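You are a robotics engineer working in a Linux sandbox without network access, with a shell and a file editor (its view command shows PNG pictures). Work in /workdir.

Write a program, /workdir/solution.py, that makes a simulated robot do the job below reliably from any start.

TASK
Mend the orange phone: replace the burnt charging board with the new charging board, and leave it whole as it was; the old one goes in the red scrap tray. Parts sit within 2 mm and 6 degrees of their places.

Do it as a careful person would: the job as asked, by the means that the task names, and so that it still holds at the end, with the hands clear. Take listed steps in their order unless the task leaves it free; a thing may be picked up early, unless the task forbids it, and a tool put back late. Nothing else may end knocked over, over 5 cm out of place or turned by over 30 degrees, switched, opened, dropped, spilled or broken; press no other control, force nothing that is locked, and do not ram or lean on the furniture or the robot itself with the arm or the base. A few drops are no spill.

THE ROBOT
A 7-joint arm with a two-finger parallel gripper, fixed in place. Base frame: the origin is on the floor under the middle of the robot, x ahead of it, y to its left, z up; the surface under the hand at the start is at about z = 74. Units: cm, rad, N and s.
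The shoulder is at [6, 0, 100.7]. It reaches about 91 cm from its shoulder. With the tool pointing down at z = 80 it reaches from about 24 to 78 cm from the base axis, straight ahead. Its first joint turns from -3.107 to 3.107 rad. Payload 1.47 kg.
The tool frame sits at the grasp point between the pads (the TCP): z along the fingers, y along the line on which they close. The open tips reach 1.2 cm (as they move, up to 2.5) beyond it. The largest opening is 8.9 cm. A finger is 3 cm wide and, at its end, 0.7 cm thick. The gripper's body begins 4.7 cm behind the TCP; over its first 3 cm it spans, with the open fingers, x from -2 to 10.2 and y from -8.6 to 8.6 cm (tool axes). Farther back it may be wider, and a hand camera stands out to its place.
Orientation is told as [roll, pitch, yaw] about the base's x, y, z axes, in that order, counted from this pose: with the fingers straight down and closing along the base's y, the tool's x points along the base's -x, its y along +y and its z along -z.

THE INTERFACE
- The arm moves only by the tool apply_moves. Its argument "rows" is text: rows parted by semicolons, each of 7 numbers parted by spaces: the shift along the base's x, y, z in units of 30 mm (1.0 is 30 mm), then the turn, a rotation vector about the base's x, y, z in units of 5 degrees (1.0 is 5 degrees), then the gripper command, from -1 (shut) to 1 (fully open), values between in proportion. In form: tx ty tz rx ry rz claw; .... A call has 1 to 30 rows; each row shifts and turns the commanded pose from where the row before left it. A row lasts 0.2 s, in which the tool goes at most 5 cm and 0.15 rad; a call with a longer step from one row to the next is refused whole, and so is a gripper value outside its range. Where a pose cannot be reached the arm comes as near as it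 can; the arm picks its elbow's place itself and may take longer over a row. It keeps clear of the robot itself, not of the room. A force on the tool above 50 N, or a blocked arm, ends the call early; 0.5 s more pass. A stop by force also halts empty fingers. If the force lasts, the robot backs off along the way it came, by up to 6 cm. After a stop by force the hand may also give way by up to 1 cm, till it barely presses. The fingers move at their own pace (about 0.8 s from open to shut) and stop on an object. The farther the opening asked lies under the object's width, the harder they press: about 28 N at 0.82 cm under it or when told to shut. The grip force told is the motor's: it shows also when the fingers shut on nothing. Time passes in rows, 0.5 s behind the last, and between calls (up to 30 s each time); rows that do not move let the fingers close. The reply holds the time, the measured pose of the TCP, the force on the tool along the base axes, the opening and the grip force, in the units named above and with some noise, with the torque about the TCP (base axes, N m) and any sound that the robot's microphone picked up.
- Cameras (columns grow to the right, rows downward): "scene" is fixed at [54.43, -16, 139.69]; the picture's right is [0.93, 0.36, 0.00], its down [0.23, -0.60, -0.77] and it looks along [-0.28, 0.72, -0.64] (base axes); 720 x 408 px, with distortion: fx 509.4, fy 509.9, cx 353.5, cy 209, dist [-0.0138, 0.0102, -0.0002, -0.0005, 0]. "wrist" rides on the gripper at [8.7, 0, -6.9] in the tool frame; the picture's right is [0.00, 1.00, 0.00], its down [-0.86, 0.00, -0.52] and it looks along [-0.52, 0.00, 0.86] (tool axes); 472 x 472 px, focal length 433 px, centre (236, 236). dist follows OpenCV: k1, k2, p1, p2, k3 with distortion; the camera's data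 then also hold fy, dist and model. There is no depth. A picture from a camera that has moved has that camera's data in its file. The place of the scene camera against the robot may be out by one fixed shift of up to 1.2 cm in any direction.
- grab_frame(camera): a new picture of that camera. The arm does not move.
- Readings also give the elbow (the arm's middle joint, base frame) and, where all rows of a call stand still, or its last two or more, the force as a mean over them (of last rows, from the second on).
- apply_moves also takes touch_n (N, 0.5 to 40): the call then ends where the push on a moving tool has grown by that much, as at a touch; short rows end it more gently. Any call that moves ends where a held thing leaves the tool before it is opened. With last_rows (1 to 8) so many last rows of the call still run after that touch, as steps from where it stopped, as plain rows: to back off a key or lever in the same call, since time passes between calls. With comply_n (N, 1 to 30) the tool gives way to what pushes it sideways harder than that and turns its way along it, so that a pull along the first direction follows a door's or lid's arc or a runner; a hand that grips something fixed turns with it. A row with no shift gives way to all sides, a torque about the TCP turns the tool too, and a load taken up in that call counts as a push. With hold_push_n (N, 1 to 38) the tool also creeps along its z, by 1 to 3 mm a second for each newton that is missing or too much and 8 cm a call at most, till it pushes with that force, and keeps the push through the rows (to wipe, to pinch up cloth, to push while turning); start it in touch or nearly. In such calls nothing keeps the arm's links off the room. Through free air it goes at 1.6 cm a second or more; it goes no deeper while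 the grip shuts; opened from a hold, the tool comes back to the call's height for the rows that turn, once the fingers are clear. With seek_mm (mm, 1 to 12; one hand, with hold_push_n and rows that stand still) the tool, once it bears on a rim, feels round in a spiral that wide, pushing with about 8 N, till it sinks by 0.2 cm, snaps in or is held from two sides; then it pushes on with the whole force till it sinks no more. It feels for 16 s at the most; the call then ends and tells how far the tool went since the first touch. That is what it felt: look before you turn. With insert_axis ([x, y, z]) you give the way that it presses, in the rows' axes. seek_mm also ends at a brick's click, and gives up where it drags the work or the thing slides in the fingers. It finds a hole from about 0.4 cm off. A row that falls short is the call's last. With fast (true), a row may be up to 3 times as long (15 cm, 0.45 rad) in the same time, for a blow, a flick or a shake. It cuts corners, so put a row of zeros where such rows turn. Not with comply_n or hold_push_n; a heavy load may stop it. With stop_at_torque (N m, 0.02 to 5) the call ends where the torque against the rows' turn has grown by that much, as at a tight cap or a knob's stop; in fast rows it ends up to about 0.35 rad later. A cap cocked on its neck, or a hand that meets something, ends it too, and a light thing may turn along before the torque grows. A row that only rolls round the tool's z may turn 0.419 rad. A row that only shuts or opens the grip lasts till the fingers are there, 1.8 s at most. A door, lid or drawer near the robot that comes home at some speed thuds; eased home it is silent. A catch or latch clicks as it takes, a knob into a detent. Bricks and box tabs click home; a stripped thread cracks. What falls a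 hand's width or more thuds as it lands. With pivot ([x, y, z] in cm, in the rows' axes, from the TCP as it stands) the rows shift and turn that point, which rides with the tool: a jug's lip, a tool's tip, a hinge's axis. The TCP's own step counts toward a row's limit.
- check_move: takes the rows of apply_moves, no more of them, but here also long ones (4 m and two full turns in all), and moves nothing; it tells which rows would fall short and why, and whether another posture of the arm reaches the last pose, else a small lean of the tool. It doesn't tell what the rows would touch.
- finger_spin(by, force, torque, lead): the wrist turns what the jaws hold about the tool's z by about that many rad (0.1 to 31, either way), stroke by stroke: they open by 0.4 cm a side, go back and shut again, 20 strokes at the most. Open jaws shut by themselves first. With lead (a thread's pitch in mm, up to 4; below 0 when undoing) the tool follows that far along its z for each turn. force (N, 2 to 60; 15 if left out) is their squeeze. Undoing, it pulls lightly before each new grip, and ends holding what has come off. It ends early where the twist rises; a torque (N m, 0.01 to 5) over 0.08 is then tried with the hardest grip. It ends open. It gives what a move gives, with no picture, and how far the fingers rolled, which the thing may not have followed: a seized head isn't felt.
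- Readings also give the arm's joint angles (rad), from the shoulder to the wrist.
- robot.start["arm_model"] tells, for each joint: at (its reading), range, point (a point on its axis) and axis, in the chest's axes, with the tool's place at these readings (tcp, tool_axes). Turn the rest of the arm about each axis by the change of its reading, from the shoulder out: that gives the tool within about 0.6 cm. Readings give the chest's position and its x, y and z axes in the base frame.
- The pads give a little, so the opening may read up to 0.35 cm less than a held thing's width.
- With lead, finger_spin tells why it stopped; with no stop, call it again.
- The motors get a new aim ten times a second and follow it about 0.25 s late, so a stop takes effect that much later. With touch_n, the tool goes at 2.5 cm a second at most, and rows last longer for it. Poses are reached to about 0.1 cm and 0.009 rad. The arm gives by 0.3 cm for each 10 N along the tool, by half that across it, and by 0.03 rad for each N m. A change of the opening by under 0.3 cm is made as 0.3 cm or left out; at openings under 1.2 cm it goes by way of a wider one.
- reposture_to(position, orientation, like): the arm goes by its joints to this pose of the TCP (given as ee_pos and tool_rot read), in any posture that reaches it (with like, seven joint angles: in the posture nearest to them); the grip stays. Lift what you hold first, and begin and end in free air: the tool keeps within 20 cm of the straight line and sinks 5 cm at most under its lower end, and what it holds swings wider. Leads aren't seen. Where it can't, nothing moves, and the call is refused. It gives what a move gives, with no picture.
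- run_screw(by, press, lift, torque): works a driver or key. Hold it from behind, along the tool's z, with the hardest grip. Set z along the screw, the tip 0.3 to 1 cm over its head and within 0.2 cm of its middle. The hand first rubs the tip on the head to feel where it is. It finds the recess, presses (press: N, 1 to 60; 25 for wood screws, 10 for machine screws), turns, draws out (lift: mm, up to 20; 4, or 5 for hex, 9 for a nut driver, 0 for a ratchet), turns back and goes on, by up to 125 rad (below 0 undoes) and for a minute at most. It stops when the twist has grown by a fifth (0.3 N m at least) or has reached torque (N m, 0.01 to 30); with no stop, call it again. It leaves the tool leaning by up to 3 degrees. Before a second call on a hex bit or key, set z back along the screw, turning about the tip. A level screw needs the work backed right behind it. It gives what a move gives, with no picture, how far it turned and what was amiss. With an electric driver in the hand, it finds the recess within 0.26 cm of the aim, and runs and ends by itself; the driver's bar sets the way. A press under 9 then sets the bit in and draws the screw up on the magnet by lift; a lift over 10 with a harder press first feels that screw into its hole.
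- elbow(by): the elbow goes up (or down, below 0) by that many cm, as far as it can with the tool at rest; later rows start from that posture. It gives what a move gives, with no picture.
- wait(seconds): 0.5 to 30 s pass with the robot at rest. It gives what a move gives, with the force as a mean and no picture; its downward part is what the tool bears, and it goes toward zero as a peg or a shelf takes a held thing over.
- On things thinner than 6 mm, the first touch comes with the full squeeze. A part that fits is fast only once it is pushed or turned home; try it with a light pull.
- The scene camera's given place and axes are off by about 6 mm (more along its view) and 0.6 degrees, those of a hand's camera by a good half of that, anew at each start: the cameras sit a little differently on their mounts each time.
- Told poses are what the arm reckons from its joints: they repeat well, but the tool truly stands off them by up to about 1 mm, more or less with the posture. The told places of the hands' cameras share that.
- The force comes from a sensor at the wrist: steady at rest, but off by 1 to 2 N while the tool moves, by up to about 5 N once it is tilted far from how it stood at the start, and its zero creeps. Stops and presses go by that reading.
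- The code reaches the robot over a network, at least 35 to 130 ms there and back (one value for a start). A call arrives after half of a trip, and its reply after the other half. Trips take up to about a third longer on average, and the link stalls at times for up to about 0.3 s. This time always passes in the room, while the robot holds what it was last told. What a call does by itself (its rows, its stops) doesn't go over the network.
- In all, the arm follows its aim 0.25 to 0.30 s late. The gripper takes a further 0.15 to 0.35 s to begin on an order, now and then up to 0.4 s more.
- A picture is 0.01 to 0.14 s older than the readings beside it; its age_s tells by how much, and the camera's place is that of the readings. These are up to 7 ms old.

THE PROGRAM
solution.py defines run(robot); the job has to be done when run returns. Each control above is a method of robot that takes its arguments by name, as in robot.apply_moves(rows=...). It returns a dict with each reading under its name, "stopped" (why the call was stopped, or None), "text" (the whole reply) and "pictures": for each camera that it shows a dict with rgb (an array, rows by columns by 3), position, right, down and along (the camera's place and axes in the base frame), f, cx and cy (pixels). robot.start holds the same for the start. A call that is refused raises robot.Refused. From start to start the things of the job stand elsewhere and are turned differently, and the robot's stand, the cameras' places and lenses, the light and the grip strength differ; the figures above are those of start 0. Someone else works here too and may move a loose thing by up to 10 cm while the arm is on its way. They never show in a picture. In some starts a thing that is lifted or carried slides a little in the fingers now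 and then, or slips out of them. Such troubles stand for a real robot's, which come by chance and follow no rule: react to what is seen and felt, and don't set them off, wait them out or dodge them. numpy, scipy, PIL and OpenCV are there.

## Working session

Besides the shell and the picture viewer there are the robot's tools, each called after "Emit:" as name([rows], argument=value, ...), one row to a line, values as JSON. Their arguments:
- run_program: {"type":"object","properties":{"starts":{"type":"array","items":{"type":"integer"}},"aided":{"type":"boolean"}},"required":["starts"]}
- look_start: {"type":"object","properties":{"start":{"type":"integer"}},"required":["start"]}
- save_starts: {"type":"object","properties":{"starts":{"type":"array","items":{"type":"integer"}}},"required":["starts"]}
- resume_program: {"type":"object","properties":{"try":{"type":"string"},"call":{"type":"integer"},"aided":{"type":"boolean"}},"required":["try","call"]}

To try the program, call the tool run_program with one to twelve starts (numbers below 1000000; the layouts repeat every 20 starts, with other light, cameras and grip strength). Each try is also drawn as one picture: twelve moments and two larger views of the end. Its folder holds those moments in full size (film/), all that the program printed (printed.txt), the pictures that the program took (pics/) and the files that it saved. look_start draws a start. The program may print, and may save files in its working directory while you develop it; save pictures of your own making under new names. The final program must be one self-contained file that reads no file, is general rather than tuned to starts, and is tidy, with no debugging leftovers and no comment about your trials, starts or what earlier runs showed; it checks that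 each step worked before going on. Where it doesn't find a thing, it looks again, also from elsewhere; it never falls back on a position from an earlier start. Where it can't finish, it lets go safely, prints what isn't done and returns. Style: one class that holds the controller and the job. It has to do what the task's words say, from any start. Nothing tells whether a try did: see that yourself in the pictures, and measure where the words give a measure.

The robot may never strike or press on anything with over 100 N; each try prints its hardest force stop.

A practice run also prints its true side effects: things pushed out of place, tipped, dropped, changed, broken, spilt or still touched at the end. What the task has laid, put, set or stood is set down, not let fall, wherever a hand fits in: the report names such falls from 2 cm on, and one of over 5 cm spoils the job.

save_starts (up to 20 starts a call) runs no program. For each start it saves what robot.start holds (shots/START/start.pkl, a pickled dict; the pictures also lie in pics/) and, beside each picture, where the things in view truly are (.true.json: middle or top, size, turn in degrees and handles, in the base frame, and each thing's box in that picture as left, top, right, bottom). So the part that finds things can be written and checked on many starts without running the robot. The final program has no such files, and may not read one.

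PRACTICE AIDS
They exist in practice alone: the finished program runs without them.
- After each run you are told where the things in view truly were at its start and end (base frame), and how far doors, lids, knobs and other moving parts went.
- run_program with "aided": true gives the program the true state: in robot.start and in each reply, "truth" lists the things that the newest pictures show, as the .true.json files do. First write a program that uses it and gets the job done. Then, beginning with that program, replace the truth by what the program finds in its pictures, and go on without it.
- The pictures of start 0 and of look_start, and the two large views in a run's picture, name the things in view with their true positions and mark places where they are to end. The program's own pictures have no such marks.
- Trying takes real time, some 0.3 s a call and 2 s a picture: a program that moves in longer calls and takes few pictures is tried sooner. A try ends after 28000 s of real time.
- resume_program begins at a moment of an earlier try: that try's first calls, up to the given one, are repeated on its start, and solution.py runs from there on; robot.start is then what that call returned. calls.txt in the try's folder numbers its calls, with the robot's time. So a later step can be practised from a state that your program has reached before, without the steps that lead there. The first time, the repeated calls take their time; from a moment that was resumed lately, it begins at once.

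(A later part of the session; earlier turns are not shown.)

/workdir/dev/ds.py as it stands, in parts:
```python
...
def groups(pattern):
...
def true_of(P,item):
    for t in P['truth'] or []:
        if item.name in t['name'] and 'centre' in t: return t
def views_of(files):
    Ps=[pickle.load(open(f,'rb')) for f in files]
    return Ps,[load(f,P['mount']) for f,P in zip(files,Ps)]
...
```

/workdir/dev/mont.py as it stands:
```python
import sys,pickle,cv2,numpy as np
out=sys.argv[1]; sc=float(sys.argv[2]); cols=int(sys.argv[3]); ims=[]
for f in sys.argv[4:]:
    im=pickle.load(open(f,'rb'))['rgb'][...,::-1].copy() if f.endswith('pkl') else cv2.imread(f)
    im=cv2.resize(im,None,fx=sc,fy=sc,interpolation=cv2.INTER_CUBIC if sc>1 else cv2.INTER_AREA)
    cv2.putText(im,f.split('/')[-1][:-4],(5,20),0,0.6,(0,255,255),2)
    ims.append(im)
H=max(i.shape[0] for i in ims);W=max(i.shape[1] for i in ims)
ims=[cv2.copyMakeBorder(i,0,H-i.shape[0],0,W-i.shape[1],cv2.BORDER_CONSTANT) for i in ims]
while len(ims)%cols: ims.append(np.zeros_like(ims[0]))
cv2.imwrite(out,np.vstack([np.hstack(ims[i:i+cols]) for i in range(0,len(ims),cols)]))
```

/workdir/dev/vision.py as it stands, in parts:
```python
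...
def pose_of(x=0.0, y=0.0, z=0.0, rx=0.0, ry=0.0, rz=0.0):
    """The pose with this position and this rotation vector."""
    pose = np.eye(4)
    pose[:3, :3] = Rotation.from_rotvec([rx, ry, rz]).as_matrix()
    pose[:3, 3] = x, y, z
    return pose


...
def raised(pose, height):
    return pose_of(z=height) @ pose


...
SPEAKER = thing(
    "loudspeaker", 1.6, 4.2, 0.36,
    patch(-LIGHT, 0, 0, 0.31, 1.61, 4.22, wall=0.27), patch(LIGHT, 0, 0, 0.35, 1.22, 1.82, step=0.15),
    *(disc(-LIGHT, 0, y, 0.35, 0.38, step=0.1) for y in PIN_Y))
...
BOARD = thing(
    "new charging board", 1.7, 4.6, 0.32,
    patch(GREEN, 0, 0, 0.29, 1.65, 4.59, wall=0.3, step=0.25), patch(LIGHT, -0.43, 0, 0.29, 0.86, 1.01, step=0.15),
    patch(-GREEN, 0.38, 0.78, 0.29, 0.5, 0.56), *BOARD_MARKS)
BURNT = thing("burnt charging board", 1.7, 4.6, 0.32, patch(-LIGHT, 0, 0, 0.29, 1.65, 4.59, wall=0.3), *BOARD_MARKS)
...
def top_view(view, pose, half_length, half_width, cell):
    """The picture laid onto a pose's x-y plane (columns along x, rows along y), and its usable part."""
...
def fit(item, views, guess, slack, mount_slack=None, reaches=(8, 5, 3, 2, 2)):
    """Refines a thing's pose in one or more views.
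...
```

Emit:
run_program(starts=[14,15,16], aided=true)

```text
start 14: the program ran to its end; ended at 375 s after 249 calls; force stops 0; side effects: none; picture: runs/021_start14/film.png
truly, at the start (base frame, cm): new charging board middle [43.3, 30.8, 75.3], turned 57.0 degrees; orange back cover middle [33.9, 39.6, 77.1], turned -45.0 degrees; mend scrap top [18.0, 61.9, 74.4], turned -42.0 degrees; red scrap tray middle [18.0, 61.9, 75.2], turned -42.0 degrees; phone leaflet middle [46.5, 58.2, 87.3], turned -48.0 degrees; ribbed parts rest middle [48.4, 27.6, 74.5], turned -33.0 degrees
truly, at the end (base frame, cm): inner frame middle [33.9, 39.6, 77.0], turned -45.0 degrees; orange back cover middle [33.9, 39.6, 77.1], turned -45.0 degrees; burnt charging board middle [34.7, 39.3, 77.8], turned 44.0 degrees; phone leaflet middle [46.5, 58.2, 87.3], turned -48.0 degrees; ribbed parts rest middle [48.4, 27.6, 74.5], turned -33.0 degrees
92 MISLOCATED scrap tray [  7.96 -15.72   0.19]
114 MISLOCATED scrap tray [  7.95 -15.75  -0.12]
225 MOVED burnt charging board ([25.7, 46.5, 75.2], 44.0, 0) -> ([34.6, 39.3, 79.6], 44.0, 0)
243 MOVED burnt charging board ([34.6, 39.3, 79.6], 44.0, 0) -> ([34.7, 39.3, 77.8], 44.0, 0)
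OK
END baILbuNLIba tries 8 felt [-0.04, 0.03, 0.0, 0.02, -0.01]

start 15: the program ran to its end; ended at 409 s after 275 calls; force stops 0; side effects: none; picture: runs/021_start15/film.png
truly, at the start (base frame, cm): new charging board middle [46.5, 22.1, 75.3], turned 80.0 degrees; orange back cover middle [37.5, 36.1, 77.1], turned -45.0 degrees; mend scrap top [21.6, 58.3, 74.4], turned -42.0 degrees; red scrap tray middle [21.6, 58.3, 75.2], turned -42.0 degrees; phone leaflet middle [51.8, 52.8, 87.3], turned -41.0 degrees; ribbed parts rest middle [52.4, 21.0, 74.5], turned -10.0 degrees
truly, at the end (base frame, cm): inner frame middle [37.5, 36.1, 77.0], turned -45.0 degrees; orange back cover middle [37.5, 36.1, 77.1], turned -45.0 degrees; burnt charging board middle [38.2, 35.8, 77.8], turned 44.0 degrees; mend scrap top [21.6, 58.3, 74.4], turned -42.0 degrees; phone leaflet middle [51.8, 52.8, 87.3], turned -41.0 degrees; ribbed parts rest middle [52.4, 21.0, 74.5], turned -10.0 degrees; red scrap tray middle [21.6, 58.3, 75.2], turned -42.0 degrees
94 MISLOCATED scrap tray [  7.61 -15.25   0.42]
115 MISLOCATED scrap tray [  7.64 -15.3    0.3 ]
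193 STOP lift<lift inner frame [19.24, 34.19, 77.84] stopped in row 6: the held thing left th
249 MOVED burnt charging board ([28.9, 43.4, 75.2], 45.0, 0) -> ([38.3, 35.9, 79.6], 44.0, 0)
269 MOVED burnt charging board ([38.3, 35.9, 79.6], 44.0, 0) -> ([38.2, 35.8, 77.8], 44.0, 0)
OK
END baILbuNLIIba tries 9 felt [-0.02, 0.01, 0.0, 0.02, 0.0]

start 16: the program ran to its end; ended at 395 s after 234 calls; force stops 0; side effects: none; picture: runs/021_start16/film.png
truly, at the start (base frame, cm): new charging board middle [38.3, -9.9, 75.3], turned 0.0 degrees; inner frame middle [47.0, 4.0, 77.0], turned -90.0 degrees; orange back cover middle [47.0, 4.0, 77.1], turned -90.0 degrees; mend scrap top [51.5, 31.0, 74.4], turned -87.0 degrees; ribbed parts rest middle [38.2, -15.9, 74.5], turned -90.0 degrees; phone leaflet middle [71.8, 12.9, 87.3], turned -91.0 degrees
truly, at the end (base frame, cm): new charging board middle [38.3, -9.9, 75.3], turned 0.0 degrees; loudspeaker middle [35.6, 4.1, 74.2], turned -90.0 degrees; white battery middle [32.1, 15.4, 74.6], turned -90.0 degrees; inner frame middle [32.9, 15.4, 74.5], turned -90.0 degrees; orange back cover middle [45.8, 15.8, 74.5], turned -90.0 degrees; burnt charging board middle [51.5, 31.0, 74.6], turned 93.0 degrees; mend scrap top [51.5, 31.0, 74.4], turned -87.0 degrees; ribbed parts rest middle [38.2, -15.9, 74.5], turned -90.0 degrees; phone leaflet middle [71.8, 12.9, 87.3], turned -91.0 degrees
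PRINT Stopped: the burnt charging board can't be found. Not done: put the burnt board in the scrap tray, fit the new board, refit the loudspeaker, refit the inner frame, 
END baILbu tries 4 felt [-0.02]
```

```bash
cd /workdir && grep -B8 -A1 'EVENT 92 MISLOC' runs/021_start14/log.txt | cut -c1-200; grep 'search scrap' runs/021_start1[45]/log.txt; grep -A40 'withdraw.*lay_in_tray' runs/021_start16/log.txt | grep -v 'travel<' | cut -c1-170; grep -B8 -A22 'EVENT 193' runs/021_start15/log.txt | grep -v 'travel<' | cut -c1-200
```

```text
   search scrap tray: [17.79 61.63 73.71] yaw 49.0 tilt 10.6 q 0.80 shown 1.00
   search scrap tray: [17.73 59.42 74.07] yaw -41.8 tilt 0.6 q 0.38 shown 1.00
89 t138 travel<measure<locate<locate<is_in_tray [26.13, 46.56, 84.27] tip 83.06 F [-0.5, 0.2, 0.1] w 8.88 ff 0.0 q7 -0.2  
90 PIC measure<locate<locate<is_in_tray
91 t141 travel<measure<locate<locate<is_in_tray [26.16, 46.61, 84.23] tip 83.02 F [0.2, 0.5, 0.1] w 8.88 ff 0.0 q7 -1.1  
92 PIC measure<locate<locate<is_in_tray
   fit measure<locate<locate<is_in_tray scrap tray: [25.75 46.35 74.17] yaw 134.5 tilt 12.5 q 0.62 shown 1.00 
   LOCATED scrap tray rel [-0.92 10.57  0.21] [25.75 46.35 74.17] yaw 134.5 tilt 12.5 err [  7.96 -15.72   0.19] dyaw 86.5 true tilt 0
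EVENT 92 MISLOCATED scrap tray [  7.96 -15.72   0.19]
93 t144 travel<free_spot [26.81, 46.6, 101.07] tip 99.86 F [-0.4, 0.5, 0.5] w 8.88 ff 0.0 q7 0.4  
runs/021_start14/log.txt:   search scrap tray: [26.15 46.59 74.21] yaw 136.9 tilt 4.1 q 0.88 shown 0.47
runs/021_start14/log.txt:   search scrap tray: [17.79 61.63 73.71] yaw 49.0 tilt 10.6 q 0.80 shown 1.00
runs/021_start14/log.txt:   search scrap tray: [17.73 59.42 74.07] yaw -41.8 tilt 0.6 q 0.38 shown 1.00
runs/021_start15/log.txt:   search scrap tray: [29.29 43.48 74.18] yaw 136.3 tilt 4.0 q 0.92 shown 0.54
runs/021_start15/log.txt:   search scrap tray: [21.40 58.24 73.83] yaw 48.1 tilt 7.4 q 0.83 shown 1.00
runs/021_start15/log.txt:   search scrap tray: [21.46 56.02 74.07] yaw -42.0 tilt 1.2 q 0.39 shown 1.00
110 t186 set_fingers<withdraw<let_go<set_down<lay_in_tray [51.51, 31.0, 76.75] tip 74.55 F [0.0, -0.1, 0.1] w 5.4 ff 0.2 q7 -2.4  
111 t187 withdraw<let_go<set_down<lay_in_tray [51.49, 30.95, 81.93] tip 79.73 F [-0.1, 0.1, 0.0] w 5.4 ff 0.1 q7 -2.4  
113 PIC measure<locate<locate
        TRUE burnt charging board [51.5, 31.0, 74.6] 93.0 0 [74.4, 74.7]
115 PIC measure<locate<locate
   fit measure<locate<locate burnt charging board: [51.74 31.07 74.35] yaw -171.6 tilt 13.8 q 0.37 shown 1.00 
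117 PIC measure<locate<locate
   fit measure<locate<locate burnt charging board: [51.73 31.05 74.37] yaw -171.5 tilt 12.0 q 0.35 shown 1.00 
119 PIC sightings<locate<locate
   search burnt charging board: [51.98 30.90 75.24] yaw -173.3 tilt 10.5 q 0.48 shown 1.00
   search burnt charging board: [48.59 33.35 76.59] yaw 179.1 tilt 7.1 q 0.43 shown 1.00
   search burnt charging board: [48.88 27.93 76.63] yaw -176.6 tilt 6.4 q 0.38 shown 1.00
121 PIC measure<locate<locate
123 PIC measure<locate<locate
   fit measure<locate<locate burnt charging board: [52.07 31.01 74.42] yaw -177.6 tilt 27.0 q 0.33 shown 1.00 
125 PIC measure<locate<locate
   fit measure<locate<locate burnt charging board: [51.98 30.96 74.53] yaw -173.0 tilt 25.0 q 0.24 shown 1.00 
127 PIC measure<locate<locate
129 PIC measure<locate<locate
   fit measure<locate<locate burnt charging board: [48.24 33.75 76.91] yaw 176.1 tilt 10.7 q 0.15 shown 1.00 
131 PIC measure<locate<locate
   fit measure<locate<locate burnt charging board: [48.44 33.79 76.52] yaw -178.8 tilt 5.4 q 0.21 shown 1.00 
133 PIC sightings<locate<locate
   search burnt charging board: [50.43 26.77 76.78] yaw -86.6 tilt 6.0 q 0.44 shown 1.00
   search burnt charging board: [52.06 31.97 76.68] yaw -173.4 tilt 14.4 q 0.44 shown 1.00
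   search burnt charging board: [53.10 26.91 76.80] yaw -88.9 tilt 6.4 q 0.43 shown 1.00
135 PIC measure<locate<locate
137 PIC measure<locate<locate
   fit measure<locate<locate burnt charging board: [50.38 26.46 76.63] yaw -87.8 tilt 2.8 q 0.27 shown 1.00 
   LOCATED inner frame rel [-14.26  11.49   0.03] [19.25 34.09 74.01] yaw 45.1 tilt 0.0 err [-0.05 -0.11 -0.02] dyaw 0.1 true tilt 0
188 t291 descend<straddle<straddle [19.25, 34.15, 78.55] tip 76.68 F [0.0, -0.3, 0.3] w 6.94 ff 0.1 q7 0.4  
189 t294 descend<straddle<straddle [19.25, 34.17, 77.63] tip 75.76 F [-0.4, -0.1, 0.0] w 6.94 ff 0.1 q7 0.5  
190 t295 descend<straddle<straddle [19.23, 34.16, 77.18] tip 75.31 F [0.2, 0.1, 0.4] w 6.94 ff 0.1 q7 0.5  
191 t297 descend<straddle<straddle [19.24, 34.16, 76.3] tip 74.43 F [-0.4, -0.2, 0.2] w 6.94 ff 0.1 q7 0.5  
192 t299 set_fingers [19.23, 34.16, 76.31] tip 74.15 F [-0.3, 0.0, 0.3] w 5.62 ff 24.8 q7 0.5  
193 t300 lift<lift [19.24, 34.19, 77.84] tip 75.52 F [-0.1, 0.0, -0.3] w 4.64 ff 0.1 q7 0.5  stopped in row 6: the held thing left the tool; the commanded pose is now the measured one
EVENT 193 STOP lift<lift inner frame [19.24, 34.19, 77.84] stopped in row 6: the held thing left th
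194 t301 set_fingers<withdraw<let_go [19.24, 34.19, 77.83] tip 75.96 F [-0.1, -0.1, -0.3] w 6.94 ff 0.0 q7 0.5  
195 t303 withdraw<let_go [19.21, 34.15, 82.0] tip 80.13 F [-0.2, 0.2, -0.3] w 6.94 ff 0.0 q7 0.3  
197 PIC measure<locate<locate
199 PIC measure<locate<locate
   fit measure<locate<locate inner frame: [19.25 34.14 74.08] yaw 45.1 tilt 0.8 q 0.81 shown 1.00 
   fit measure<locate<locate inner frame: [19.20 34.11 73.98] yaw 45.1 tilt 0.0 q 0.89 shown 1.00 
   LOCATED inner frame rel [-14.29  11.54   0.  ] [19.20 34.11 73.98] yaw 45.1 tilt 0.0 err [-0.1  -0.09 -0.05] dyaw 0.1 true tilt 0
201 t312 descend<straddle<straddle [19.15, 34.12, 78.48] tip 76.61 F [-0.1, 0.2, 0.1] w 6.94 ff 0.1 q7 0.4  
202 t314 descend<straddle<straddle [19.17, 34.13, 77.58] tip 75.71 F [-0.1, -0.3, 0.0] w 6.94 ff 0.0 q7 0.5  
203 t315 descend<straddle<straddle [19.16, 34.13, 77.17] tip 75.30 F [0.1, -0.2, 0.3] w 6.94 ff 0.1 q7 0.5  
204 t318 descend<straddle<straddle [19.16, 34.12, 76.34] tip 74.47 F [-0.3, -0.2, 0.2] w 6.94 ff 0.2 q7 0.5  
206 t320 set_fingers [19.16, 34.16, 76.26] tip 74.10 F [-0.6, 0.2, 0.1] w 5.62 ff 23.8 q7 0.5  
207 t324 lift<lift [19.12, 34.2, 80.61] tip 78.45 F [-0.3, -0.2, -0.4] w 5.62 ff 24.6 q7 0.4  
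209 PIC check_grip<line_up<clip_on
        TRUE white battery [36.8, 35.7, 79.0] -45.0 0 [78.7, 79.3]
        TRUE inner frame [37.4, 36.2, 78.8] -45.0 0 [78.4, 79.3]
   fit check_grip<line_up<clip_on inner frame: [37.33 36.16 78.35] yaw 44.8 tilt 0.1 q 0.91 shown 0.84 
   fit check_grip<line_up<clip_on inner frame: [37.33 36.16 78.35] yaw 44.8 tilt 0.1 q 0.91 shown 0.84 
```

```bash
cd /workdir && python3 dev/mont.py pics/a.png 1 3 runs/021_start16/p113.pkl runs/021_start16/p115.pkl runs/021_start16/p117.pkl runs/021_start16/p119.pkl runs/021_start14/p088.pkl runs/021_start14/p092.pkl
```

```text
(no output)
```

View /workdir/pics/a.png

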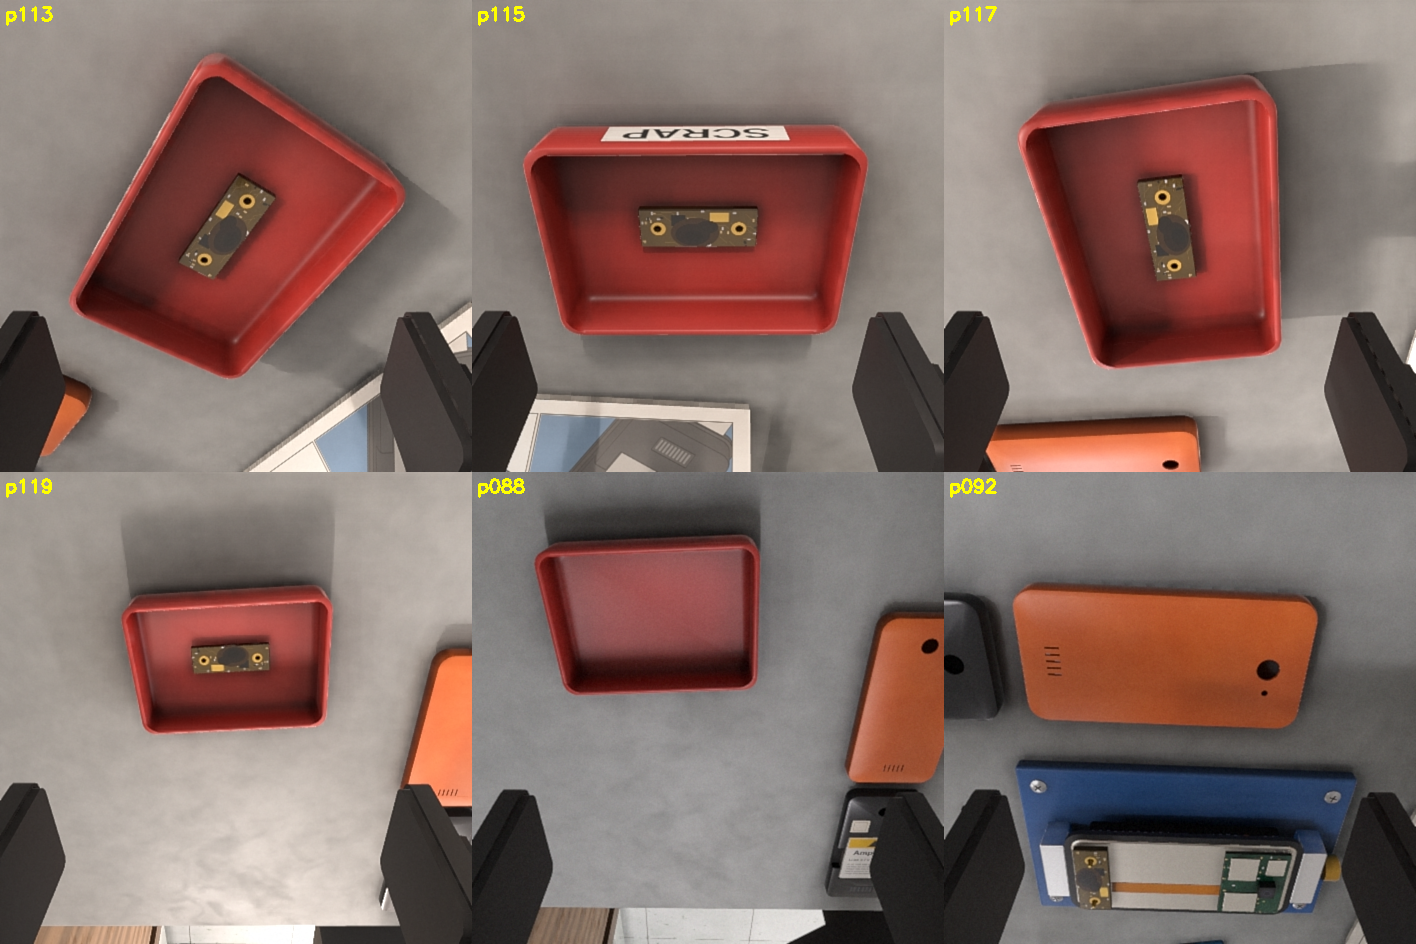

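```bash
cd /workdir && cat > dev/rect.py <<'E'
from ds import *
rows=[]
for want in (BURNT,SPEAKER,BOARD):
    row=[]
    for item,files in groups('runs/02[01]_*'):
        if item is not want: continue
        Ps,V=views_of(files); t=true_of(Ps[-1],item)
        if not t or np.linalg.norm(np.subtract(Ps[-1]['ee_pos'][:2],t['centre'][:2]))>0.5: continue
        g=pose_of(*t['centre'][:2],t['centre'][2]-item.height/2,rz=np.radians(t['yaw']+90))
        F=fit(item,V[-1:],g,(.05,.05,.02,0,0,.01),reaches=(2,2))
        im,_=top_view(V[-1],raised(F.pose,0.29),1.25,2.75,0.0125)
        row.append(im)
    idx=np.linspace(0,len(row)-1,9).astype(int); rows.append(np.hstack([row[i] for i in idx]))
cv2.imwrite('pics/a.png',np.vstack(rows)[...,::-1])
E
python3 dev/rect.py
```

```text
[ WARN:0@0.900] global loadsave.cpp:1063 imwrite_ Unsupported depth image for selected encoder is fallbacked to CV_8U.
```

View /workdir/pics/a.png

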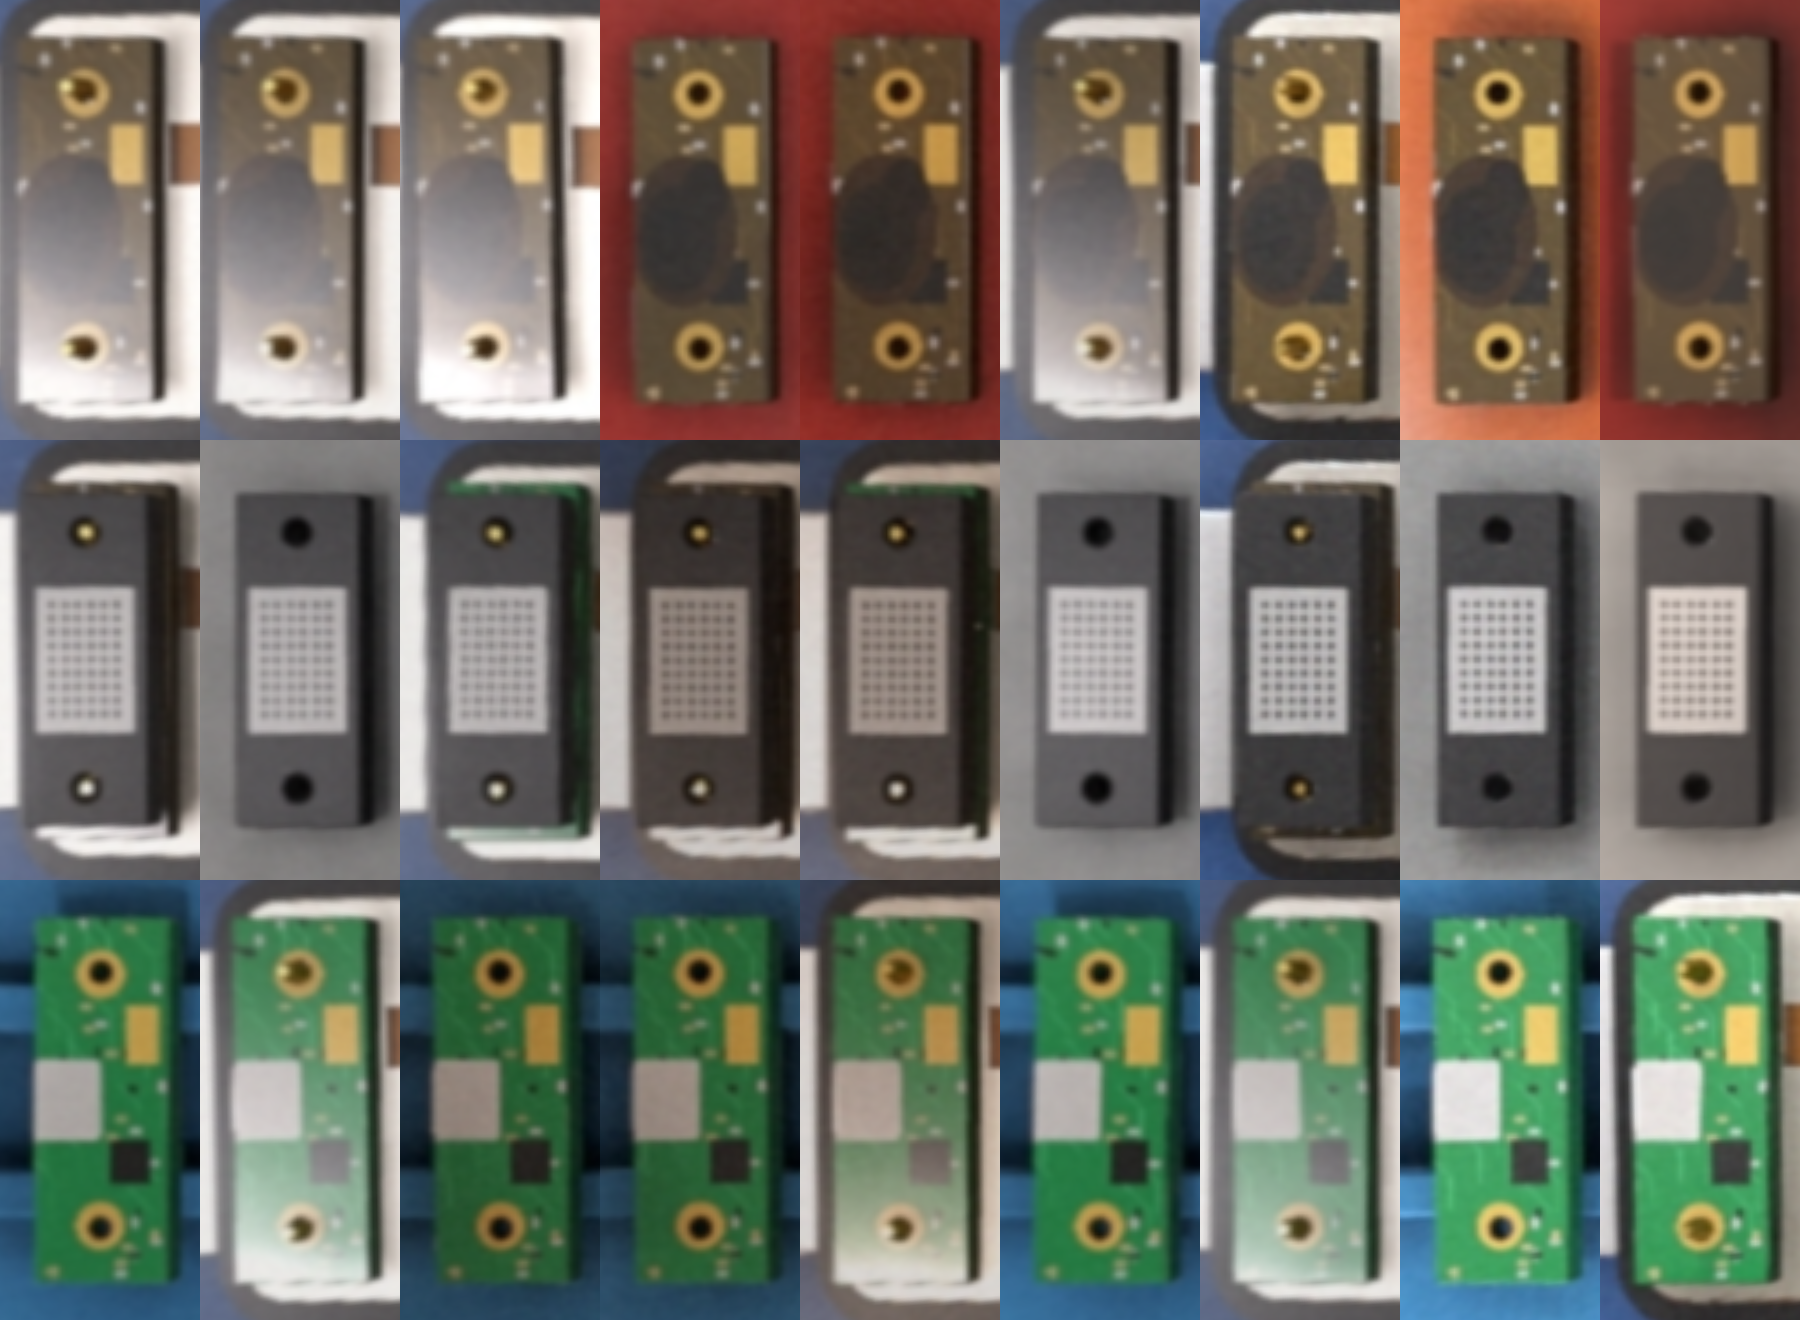

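```bash
cd /workdir && wc -l dev/*.py && cat dev/vision.py
```

```text
    55 dev/base.py
    81 dev/bundle.py
    42 dev/cal7.py
   125 dev/debug.py
    29 dev/ds.py
    19 dev/e1.py
    17 dev/e10.py
    16 dev/e11.py
    20 dev/e12.py
    19 dev/e2.py
    29 dev/e3.py
    23 dev/e4.py
    16 dev/e5.py
    15 dev/e6.py
    19 dev/e7.py
    14 dev/e8.py
    17 dev/e9.py
    11 dev/fs.py
    17 dev/geo.py
   527 dev/job.py
   412 dev/job_v1.py
    11 dev/mont.py
    17 dev/ov.py
    14 dev/rect.py
    20 dev/rect1.py
   353 dev/vision.py
   317 dev/vision_v1.py
    35 dev/vt.py
    23 dev/vt2.py
    23 dev/vt3.py
  2336 total
"""Mends the orange phone: swaps its burnt charging board for the new one.

The phone is opened from the top down (back cover, inner frame with the battery in it,
loudspeaker, burnt board) and built up again in the leaflet's order. Things are found by
fitting their coloured edges to pictures. Units: cm, rad, N. A pose is a 4 x 4 matrix; a
thing's own frame has its origin in the middle of its underside, x towards the phone's top
end and z up.
"""
from collections import namedtuple
from contextlib import suppress

import cv2
import numpy as np
from scipy.spatial.transform import Rotation

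# ---------------------------------------------------------------- geometry


def pose_of(x=0.0, y=0.0, z=0.0, rx=0.0, ry=0.0, rz=0.0):
    """The pose with this position and this rotation vector."""
    pose = np.eye(4)
    pose[:3, :3] = Rotation.from_rotvec([rx, ry, rz]).as_matrix()
    pose[:3, 3] = x, y, z
    return pose


def vector_of(pose):
    """The position and the rotation vector of a pose, as six numbers."""
    return np.r_[pose[:3, 3], Rotation.from_matrix(pose[:3, :3]).as_rotvec()]


def offset(origin, pose):
    """Where a pose lies as seen from another, as six numbers."""
    return vector_of(np.linalg.inv(origin) @ pose)


def place(pose, points):
    """Points of a pose's own frame, told in the outer frame."""
    return np.asarray(points, float) @ pose[:3, :3].T + pose[:3, 3]


def yaw_of(pose):
    return np.arctan2(pose[1, 0], pose[0, 0])


def tilt_of(pose):
    return np.arccos(min(1.0, abs(pose[2, 2])))


def level(pose, z=None):
    """The pose without its tilt, and at height z if that is given."""
    return pose_of(pose[0, 3], pose[1, 3], pose[2, 3] if z is None else z, rz=yaw_of(pose))


def raised(pose, height):
    return pose_of(z=height) @ pose


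def box(pose, xs, ys, zs):
    """The corners of a box in a pose's own frame, told in the outer frame."""
    return place(pose, [(x, y, z) for x in xs for y in ys for z in zs])


def wrap(angle):
    return (angle + np.pi) % (2 * np.pi) - np.pi


def tip_reach(opening):
    """How far the fingertips stand beyond the TCP; the fingers swing on 5.5 cm links."""
    return np.sqrt(5.5 ** 2 - (opening / 2 - 0.89) ** 2) - 2.99


# ---------------------------------------------------------------- what things look like

# A tint is the way in which the colour (r, g, b) changes from outside a shape to inside it.
LIGHT = np.array([0.33, 0.33, 0.33])
ORANGE = np.array([0.8, -0.3, -0.5])
RED = np.array([1.0, -0.6, -0.4])
YELLOW = np.array([0.5, 0.3, -0.8])
GREEN = np.array([-0.6, 1.3, -0.7])
BLUE = np.array([-0.9, 0.0, 0.9])

Edges = namedtuple("Edges", "points normals walls tints")
Thing = namedtuple("Thing", "name length width height tint edges")


def patch(tint, x, y, z, length, width, corner=0.0, wall=0.0, step=0.2):
    """Edge points round a level rectangle with round corners, and the wall below its rim."""
    points, normals = [], []
    half = np.array([length, width]) / 2 - corner
    for quarter in range(4):
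        angle = quarter * np.pi / 2
        out = np.array([np.cos(angle), np.sin(angle)])
        along = np.array([-out[1], out[0]])
        depth, span = abs(out @ half), abs(along @ half)
        count = int(round(2 * span / step))
        for share in (np.arange(count) + 0.5) / max(count, 1):
            points.append(out * (depth + corner) + along * span * (2 * share - 1))
            normals.append(out)
        count = max(2, int(round(corner * np.pi / 2 / step))) if corner else 0
        for share in (np.arange(count) + 0.5) / max(count, 1):
            normal = out * np.cos(share * np.pi / 2) + along * np.sin(share * np.pi / 2)
            points.append(out * depth + along * span + corner * normal)
            normals.append(normal)
    count = len(points)
    return Edges(np.c_[np.array(points) + (x, y), np.full(count, z)], np.c_[normals, np.zeros(count)],
                 np.full(count, wall), np.tile(tint, (count, 1)))


def disc(tint, x, y, z, diameter, step=0.15):
    return patch(tint, x, y, z, diameter, diameter, corner=diameter / 2, step=step)


def thing(name, length, width, height, *shapes):
    edges = Edges(*(np.concatenate(field) for field in zip(*shapes)))
    return Thing(name, length, width, height, edges.tints[0], edges)


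def underside(item, pose):
    """The corners of a thing's underside."""
    return box(pose, (-item.length / 2, item.length / 2), (-item.width / 2, item.width / 2), [0])


PIN_Y = (-1.6, 1.6)
JIG = thing(
    "jig", 16.9, 10.9, 0.8,
    patch(BLUE, 0, 0, 0.75, 16.9, 10.92, corner=0.1, wall=0.36, step=0.6),
    *(disc(-BLUE, x, y, 0.9, 0.82) for x in (-7.4, 7.4) for y in (-4.4, 4.4)))
COVER = thing(
    "back cover", 11.9, 5.9, 1.08,
    patch(ORANGE, 0, 0, 1.01, 11.86, 5.87, corner=0.84, wall=0.98, step=0.35),
    disc(-ORANGE, 4.3, 0, 1.08, 0.95), disc(-ORANGE, 4.3, -1.1, 1.08, 0.26))
FRAME = thing(
    "inner frame", 11.6, 5.6, 0.93,
    patch(-LIGHT, 0, 0, 0.85, 11.54, 5.55, corner=0.7, wall=0.84, step=0.6),
    *(patch(LIGHT, 2.82, y, 0.885, 1.22, 1.32, step=0.25) for y in (-1.51, 1.51)),
    patch(LIGHT, -0.8, 0, 0.87, 4.75, 4.15, step=0.5), patch(YELLOW, 0.96, 0, 0.87, 1.09, 4.0, step=0.3))
SPEAKER = thing(
    "loudspeaker", 1.6, 4.2, 0.36,
    patch(-LIGHT, 0, 0, 0.31, 1.61, 4.22, wall=0.27), patch(LIGHT, 0, 0, 0.35, 1.22, 1.82, step=0.15),
    *(disc(-LIGHT, 0, y, 0.35, 0.38, step=0.1) for y in PIN_Y))
BOARD_MARKS = (patch(YELLOW + LIGHT, 0.53, -0.82, 0.29, 0.41, 0.74, step=0.15),
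               *(disc(YELLOW + LIGHT, 0, y, 0.29, 0.59) for y in PIN_Y),
               *(disc(-LIGHT, 0, y, 0.29, 0.3) for y in PIN_Y))
BOARD = thing(
    "new charging board", 1.7, 4.6, 0.32,
    patch(GREEN, 0, 0, 0.29, 1.65, 4.59, wall=0.3, step=0.25), patch(LIGHT, -0.43, 0, 0.29, 0.86, 1.01, step=0.15),
    patch(-GREEN, 0.38, 0.78, 0.29, 0.5, 0.56), *BOARD_MARKS)
BURNT = thing("burnt charging board", 1.7, 4.6, 0.32, patch(-LIGHT, 0, 0, 0.29, 1.65, 4.59, wall=0.3), *BOARD_MARKS)
TRAY = thing("scrap tray", 8.0, 11.0, 2.5, patch(RED, 0, 0, 2.41, 7.97, 11.0, corner=0.8, wall=2.18, step=0.4))

PHONE = thing("phone in its jig", 16.8, 10.8, 3.63, COVER.edges._replace(points=COVER.edges.points + (0, 0, 2.55)),
              JIG.edges)

# ---------------------------------------------------------------- pictures

View = namedtuple("View", "image pose focal centre dist clear")
Fit = namedtuple("Fit", "pose quality shown")


def view_of(picture):
    """A picture with its camera's pose and lens; 'clear' marks the pixels that may be used."""
    pose = np.eye(4)
    pose[:3, :3] = Rotation.from_matrix(np.c_[picture["right"], picture["down"], picture["along"]]).as_matrix()
    pose[:3, 3] = picture["position"]
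    image = cv2.GaussianBlur(np.asarray(picture["rgb"], np.float32), (0, 0), 0.7)
    return View(image, pose, np.array([picture["f"], picture.get("fy", picture["f"])]),
                np.array([picture["cx"], picture["cy"]]) - 0.5, np.array(picture.get("dist", np.zeros(5))),
                np.ones(image.shape[:2], np.float32))


def project(view, points):
    """The pixels at which points of the base frame show."""
    local = (points - view.pose[:3, 3]) @ view.pose[:3, :3]
    flat = local[..., :2] / np.maximum(local[..., 2:], 0.1)
    radius = np.minimum((flat ** 2).sum(-1, keepdims=True), 1.0)
    return flat * (1 + view.dist[0] * radius + view.dist[1] * radius ** 2) * view.focal + view.centre


def sample(image, pixels, border=cv2.BORDER_CONSTANT):
    return cv2.remap(image, np.clip(pixels, -1e4, 1e4).astype(np.float32), None, cv2.INTER_LINEAR, borderMode=border)


def top_view(view, pose, half_length, half_width, cell):
    """The picture laid onto a pose's x-y plane (columns along x, rows along y), and its usable part."""
    x, y = np.meshgrid(np.arange(-half_length, half_length, cell), np.arange(-half_width, half_width, cell))
    pixels = project(view, place(pose, np.dstack([x, y, np.zeros_like(x)])))
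    pixel_size = np.linalg.norm(view.pose[:3, 3] - pose[:3, 3]) / view.focal[0]
    image = cv2.GaussianBlur(view.image, (0, 0), max(0.3, 0.4 * cell / pixel_size))
    return sample(image, pixels, cv2.BORDER_REPLICATE), sample(view.clear, pixels) > 0.99


def blobs(view, tint, height, count=6):
    """The middles of the picture's largest patches of a tint, as points at a height."""
    share = view.image @ tint / (view.image.mean(2) + 20)
    _, _, stats, centres = cv2.connectedComponentsWithStats(((share > 0.45) * view.clear).astype(np.uint8))
    largest = 1 + np.argsort(-stats[1:, cv2.CC_STAT_AREA])[:count]
    rays = np.c_[(centres[largest] - view.centre) / view.focal, np.ones(len(largest))] @ view.pose[:3, :3].T
    return [view.pose[:3, 3] + ray * (height - view.pose[2, 3]) / ray[2] for ray in rays if ray[2] < -0.1]


def candidates(item, view, spot, radius, count=6):
    """Level poses near a spot (x, y and the height it lies on) whose edges suit the picture best."""
    size = max(item.length, item.width)
    cell = size / 45
    plane = pose_of(spot[0], spot[1], spot[2] + item.height)
    half = radius + size / 2
    image, clear = top_view(view, plane, half, half, cell)
    image = cv2.GaussianBlur(image, (0, 0), 0.8)
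    brightness = image.mean(2) + 20
    tints, tint_of = np.unique(item.edges.tints, axis=0, return_inverse=True)
    margin = int(0.6 * size / cell) + 2
    fields = []
    for tint in tints:
        signal = (image @ tint).astype(np.float32)
        slope = np.dstack([cv2.Sobel(signal, -1, 1, 0), cv2.Sobel(signal, -1, 0, 1)]) / (-8 * brightness[..., None])
        slope *= (clear / (np.linalg.norm(slope, axis=2) + 0.03))[..., None]
        fields.append(np.pad(slope.astype(np.float32), ((margin, margin), (margin, margin), (0, 0))))
    eye = view.pose[:3, 3] - spot
    rows, columns = clear.shape
    scores = []
    yaws = np.radians(np.arange(0, 360, 5))
    for yaw in yaws:
        turn = pose_of(rz=yaw)
        points, normals = place(turn, item.edges.points), place(turn, item.edges.normals)
        points[:, 2] -= item.edges.walls * (((eye - points) * normals).sum(1) > 0)
        rays = eye - points
        cells = (points + rays * (item.height - points[:, 2:]) / rays[:, 2:])[:, :2] / cell
        cells = np.clip(np.round(cells).astype(int) + margin, 0, 2 * margin)
        score = np.zeros((rows, columns), np.float32)
        for (column, row), normal, index in zip(cells, normals.astype(np.float32), tint_of.ravel()):
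            window = fields[index][row:row + rows, column:column + columns]
            score += window[..., 0] * normal[0] + window[..., 1] * normal[1]
        scores.append(score)
    scores = np.array(scores)
    found = []
    for _ in range(count):
        turn, row, column = np.unravel_index(np.argmax(scores), scores.shape)
        found.append(pose_of(spot[0] - half + column * cell, spot[1] - half + row * cell, spot[2], rz=yaws[turn]))
        near = (turn + np.arange(-5, 6)) % len(yaws)
        scores[near, max(row - 10, 0):row + 11, max(column - 10, 0):column + 11] = -np.inf
    return found


def match_edges(item, view, pose, reach):
    """Looks for each edge point across its edge, up to reach pixels away.

    Gives the points (in the thing's frame), the pixels found, the edge normals in the picture,
    which points were found, and which are in sight at all.
    """
    edges = item.edges
    eye = place(np.linalg.inv(pose), view.pose[:3, 3])
    facing = ((eye - edges.points) * edges.normals).sum(1) > 0
    points = edges.points - np.outer(edges.walls * facing, [0, 0, 1])
    pixels = project(view, place(pose, points))
    along = project(view, place(pose, points + 0.01 * np.cross([0, 0, 1], edges.normals))) - pixels
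    along /= np.linalg.norm(along, axis=1, keepdims=True) + 1e-9
    across = along[:, ::-1] * (1, -1)
    outward = project(view, place(pose, points + 0.01 * edges.normals)) - pixels
    across *= np.sign((across * outward).sum(1, keepdims=True))
    steps = np.arange(-reach - 1.5, reach + 1.6, 0.5)
    line = pixels[:, None] + steps[None, :, None] * across[:, None]
    colours = sum(sample(view.image, line + side * along[:, None], cv2.BORDER_REPLICATE) for side in (-1, 0, 1)) / 3
    signal = (colours * edges.tints[:, None]).sum(2)
    slope = (signal[:, :-4] - signal[:, 4:]) / (colours.mean((1, 2))[:, None] + 20)
    steps = steps[2:-2]
    peaks = (slope[:, 1:-1] >= slope[:, :-2]) & (slope[:, 1:-1] >= slope[:, 2:])
    best = 1 + np.argmax(peaks * slope[:, 1:-1] * (1 - 0.6 * (steps[1:-1] / reach) ** 2), axis=1)
    index = np.arange(len(points))
    before, strength, after = slope[index, best - 1], slope[index, best], slope[index, best + 1]
    shift = steps[best] + 0.25 * np.clip((before - after) / np.minimum(before - 2 * strength + after, -1e-6), -1, 1)
    in_sight = sample(view.clear, pixels[None])[0] > 0.99
    found = in_sight & peaks[index, best - 1] & (strength > 0.06)
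    return points, pixels + shift[:, None] * across, across, found, in_sight


def fit(item, views, guess, slack, mount_slack=None, reaches=(8, 5, 3, 2, 2)):
    """Refines a thing's pose in one or more views.

    slack tells how far it may lie from the guess (three shifts and three turns in its own
    frame). With mount_slack the camera's error on its mount is fitted too, and returned.
    """
    spread = np.r_[slack, np.full(6, 1e-9) if mount_slack is None else mount_slack]
    free = np.flatnonzero(spread > 1e-6)
    state = np.zeros(12)

    def scene(values):
        mount = pose_of(*values[6:])
        return guess @ pose_of(*values[:6]), [view._replace(pose=view.pose @ mount) for view in views]

    def misses(values, matches):
        pose, seen = scene(values)
        return np.concatenate([((project(view, place(pose, points)) - pixels) * across).sum(1)
                               for view, (points, pixels, across, _, _) in zip(seen, matches)])

    for reach in reaches:
        pose, seen = scene(state)
        matches = [match_edges(item, view, pose, reach) for view in seen]
        found, in_sight = (np.concatenate([match[k] for match in matches]) for k in (3, 4))
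        miss = misses(state, matches)
        slopes = np.array([(misses(state + 1e-4 * np.eye(12)[k], matches) - miss) / 1e-4 for k in free]).T
        change = np.zeros(len(free))
        for _ in range(5):
            weights = found / (1 + ((miss + slopes @ change) / (0.3 * reach)) ** 2)
            prior = 4.0 / spread[free] ** 2
            change = -np.linalg.solve(slopes.T * weights @ slopes + np.diag(prior),
                                      slopes.T * weights @ miss + prior * state[free])
        state[free] += change
        miss = miss + slopes @ change
    distance = np.mean([np.linalg.norm(view.pose[:3, 3] - guess[:3, 3]) for view in views])
    tolerance = np.clip(0.01 * min(item.length, item.width) * views[0].focal[0] / distance, 1.0, 1.8)
    quality = (found & (np.abs(miss) < tolerance)).sum() / max(in_sight.sum(), 0.35 * len(in_sight))
    result = Fit(scene(state)[0], quality, in_sight.mean())
    return result if mount_slack is None else (result, pose_of(*state[6:]))


def search(item, view, spots, radius, slack):
    """The fits of a thing near some spots, the best first and one for each place."""
    fits = [fit(item, [view], guess, slack) for spot in spots for guess in candidates(item, view, spot, radius)]
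    distinct = []
    for found in sorted(fits, key=lambda found: -found.quality):
        pixel = project(view, found.pose[:3, 3])
        if all(np.linalg.norm(pixel - project(view, other.pose[:3, 3])) > 15 for other in distinct):
            distinct.append(found)
    return distinct


def likeness(item, views, pose):
    """How well a thing suits the views at about this pose, either way round."""
    return max(fit(item, views, pose @ pose_of(rz=yaw), (0.1, 0.1, 0.1, 0, 0, 0.02), reaches=(3, 2)).quality
               for yaw in (0, np.pi))


def clutter(view, plane, half, cell):
    """A map of a square of the table: 1 where it can't be seen or something lies on it, else 0."""
    image, clear = top_view(view, plane, half, half, cell)
    colour = np.log(image + 10)
    shade = colour.mean(2)
    hue = colour - shade[..., None]
    coloured = np.linalg.norm(hue - np.median(hue[clear], axis=0), axis=2) > 0.25
    edged = np.hypot(*np.gradient(cv2.GaussianBlur(shade, (0, 0), 0.7))) > 0.09
    return (~clear | coloured | edged).astype(np.uint8)


def without_fingers(view, hand, opening):
    """The view without the pixels that the fingers cover."""
    tip = -tip_reach(opening)
    clear = view.clear.copy()
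    for side in (-1, 1):
        for thickness, end in ((0.85, tip - 0.05), (1.6, tip + 1.8)):
            corners = box(hand, (-1.6, 1.6), side * (opening / 2 + np.array([-0.08, thickness])), (end, tip + 6))
            cv2.fillConvexPoly(clear, cv2.convexHull(project(view, corners).astype(np.int32)), 0)
    return view._replace(clear=clear)
```

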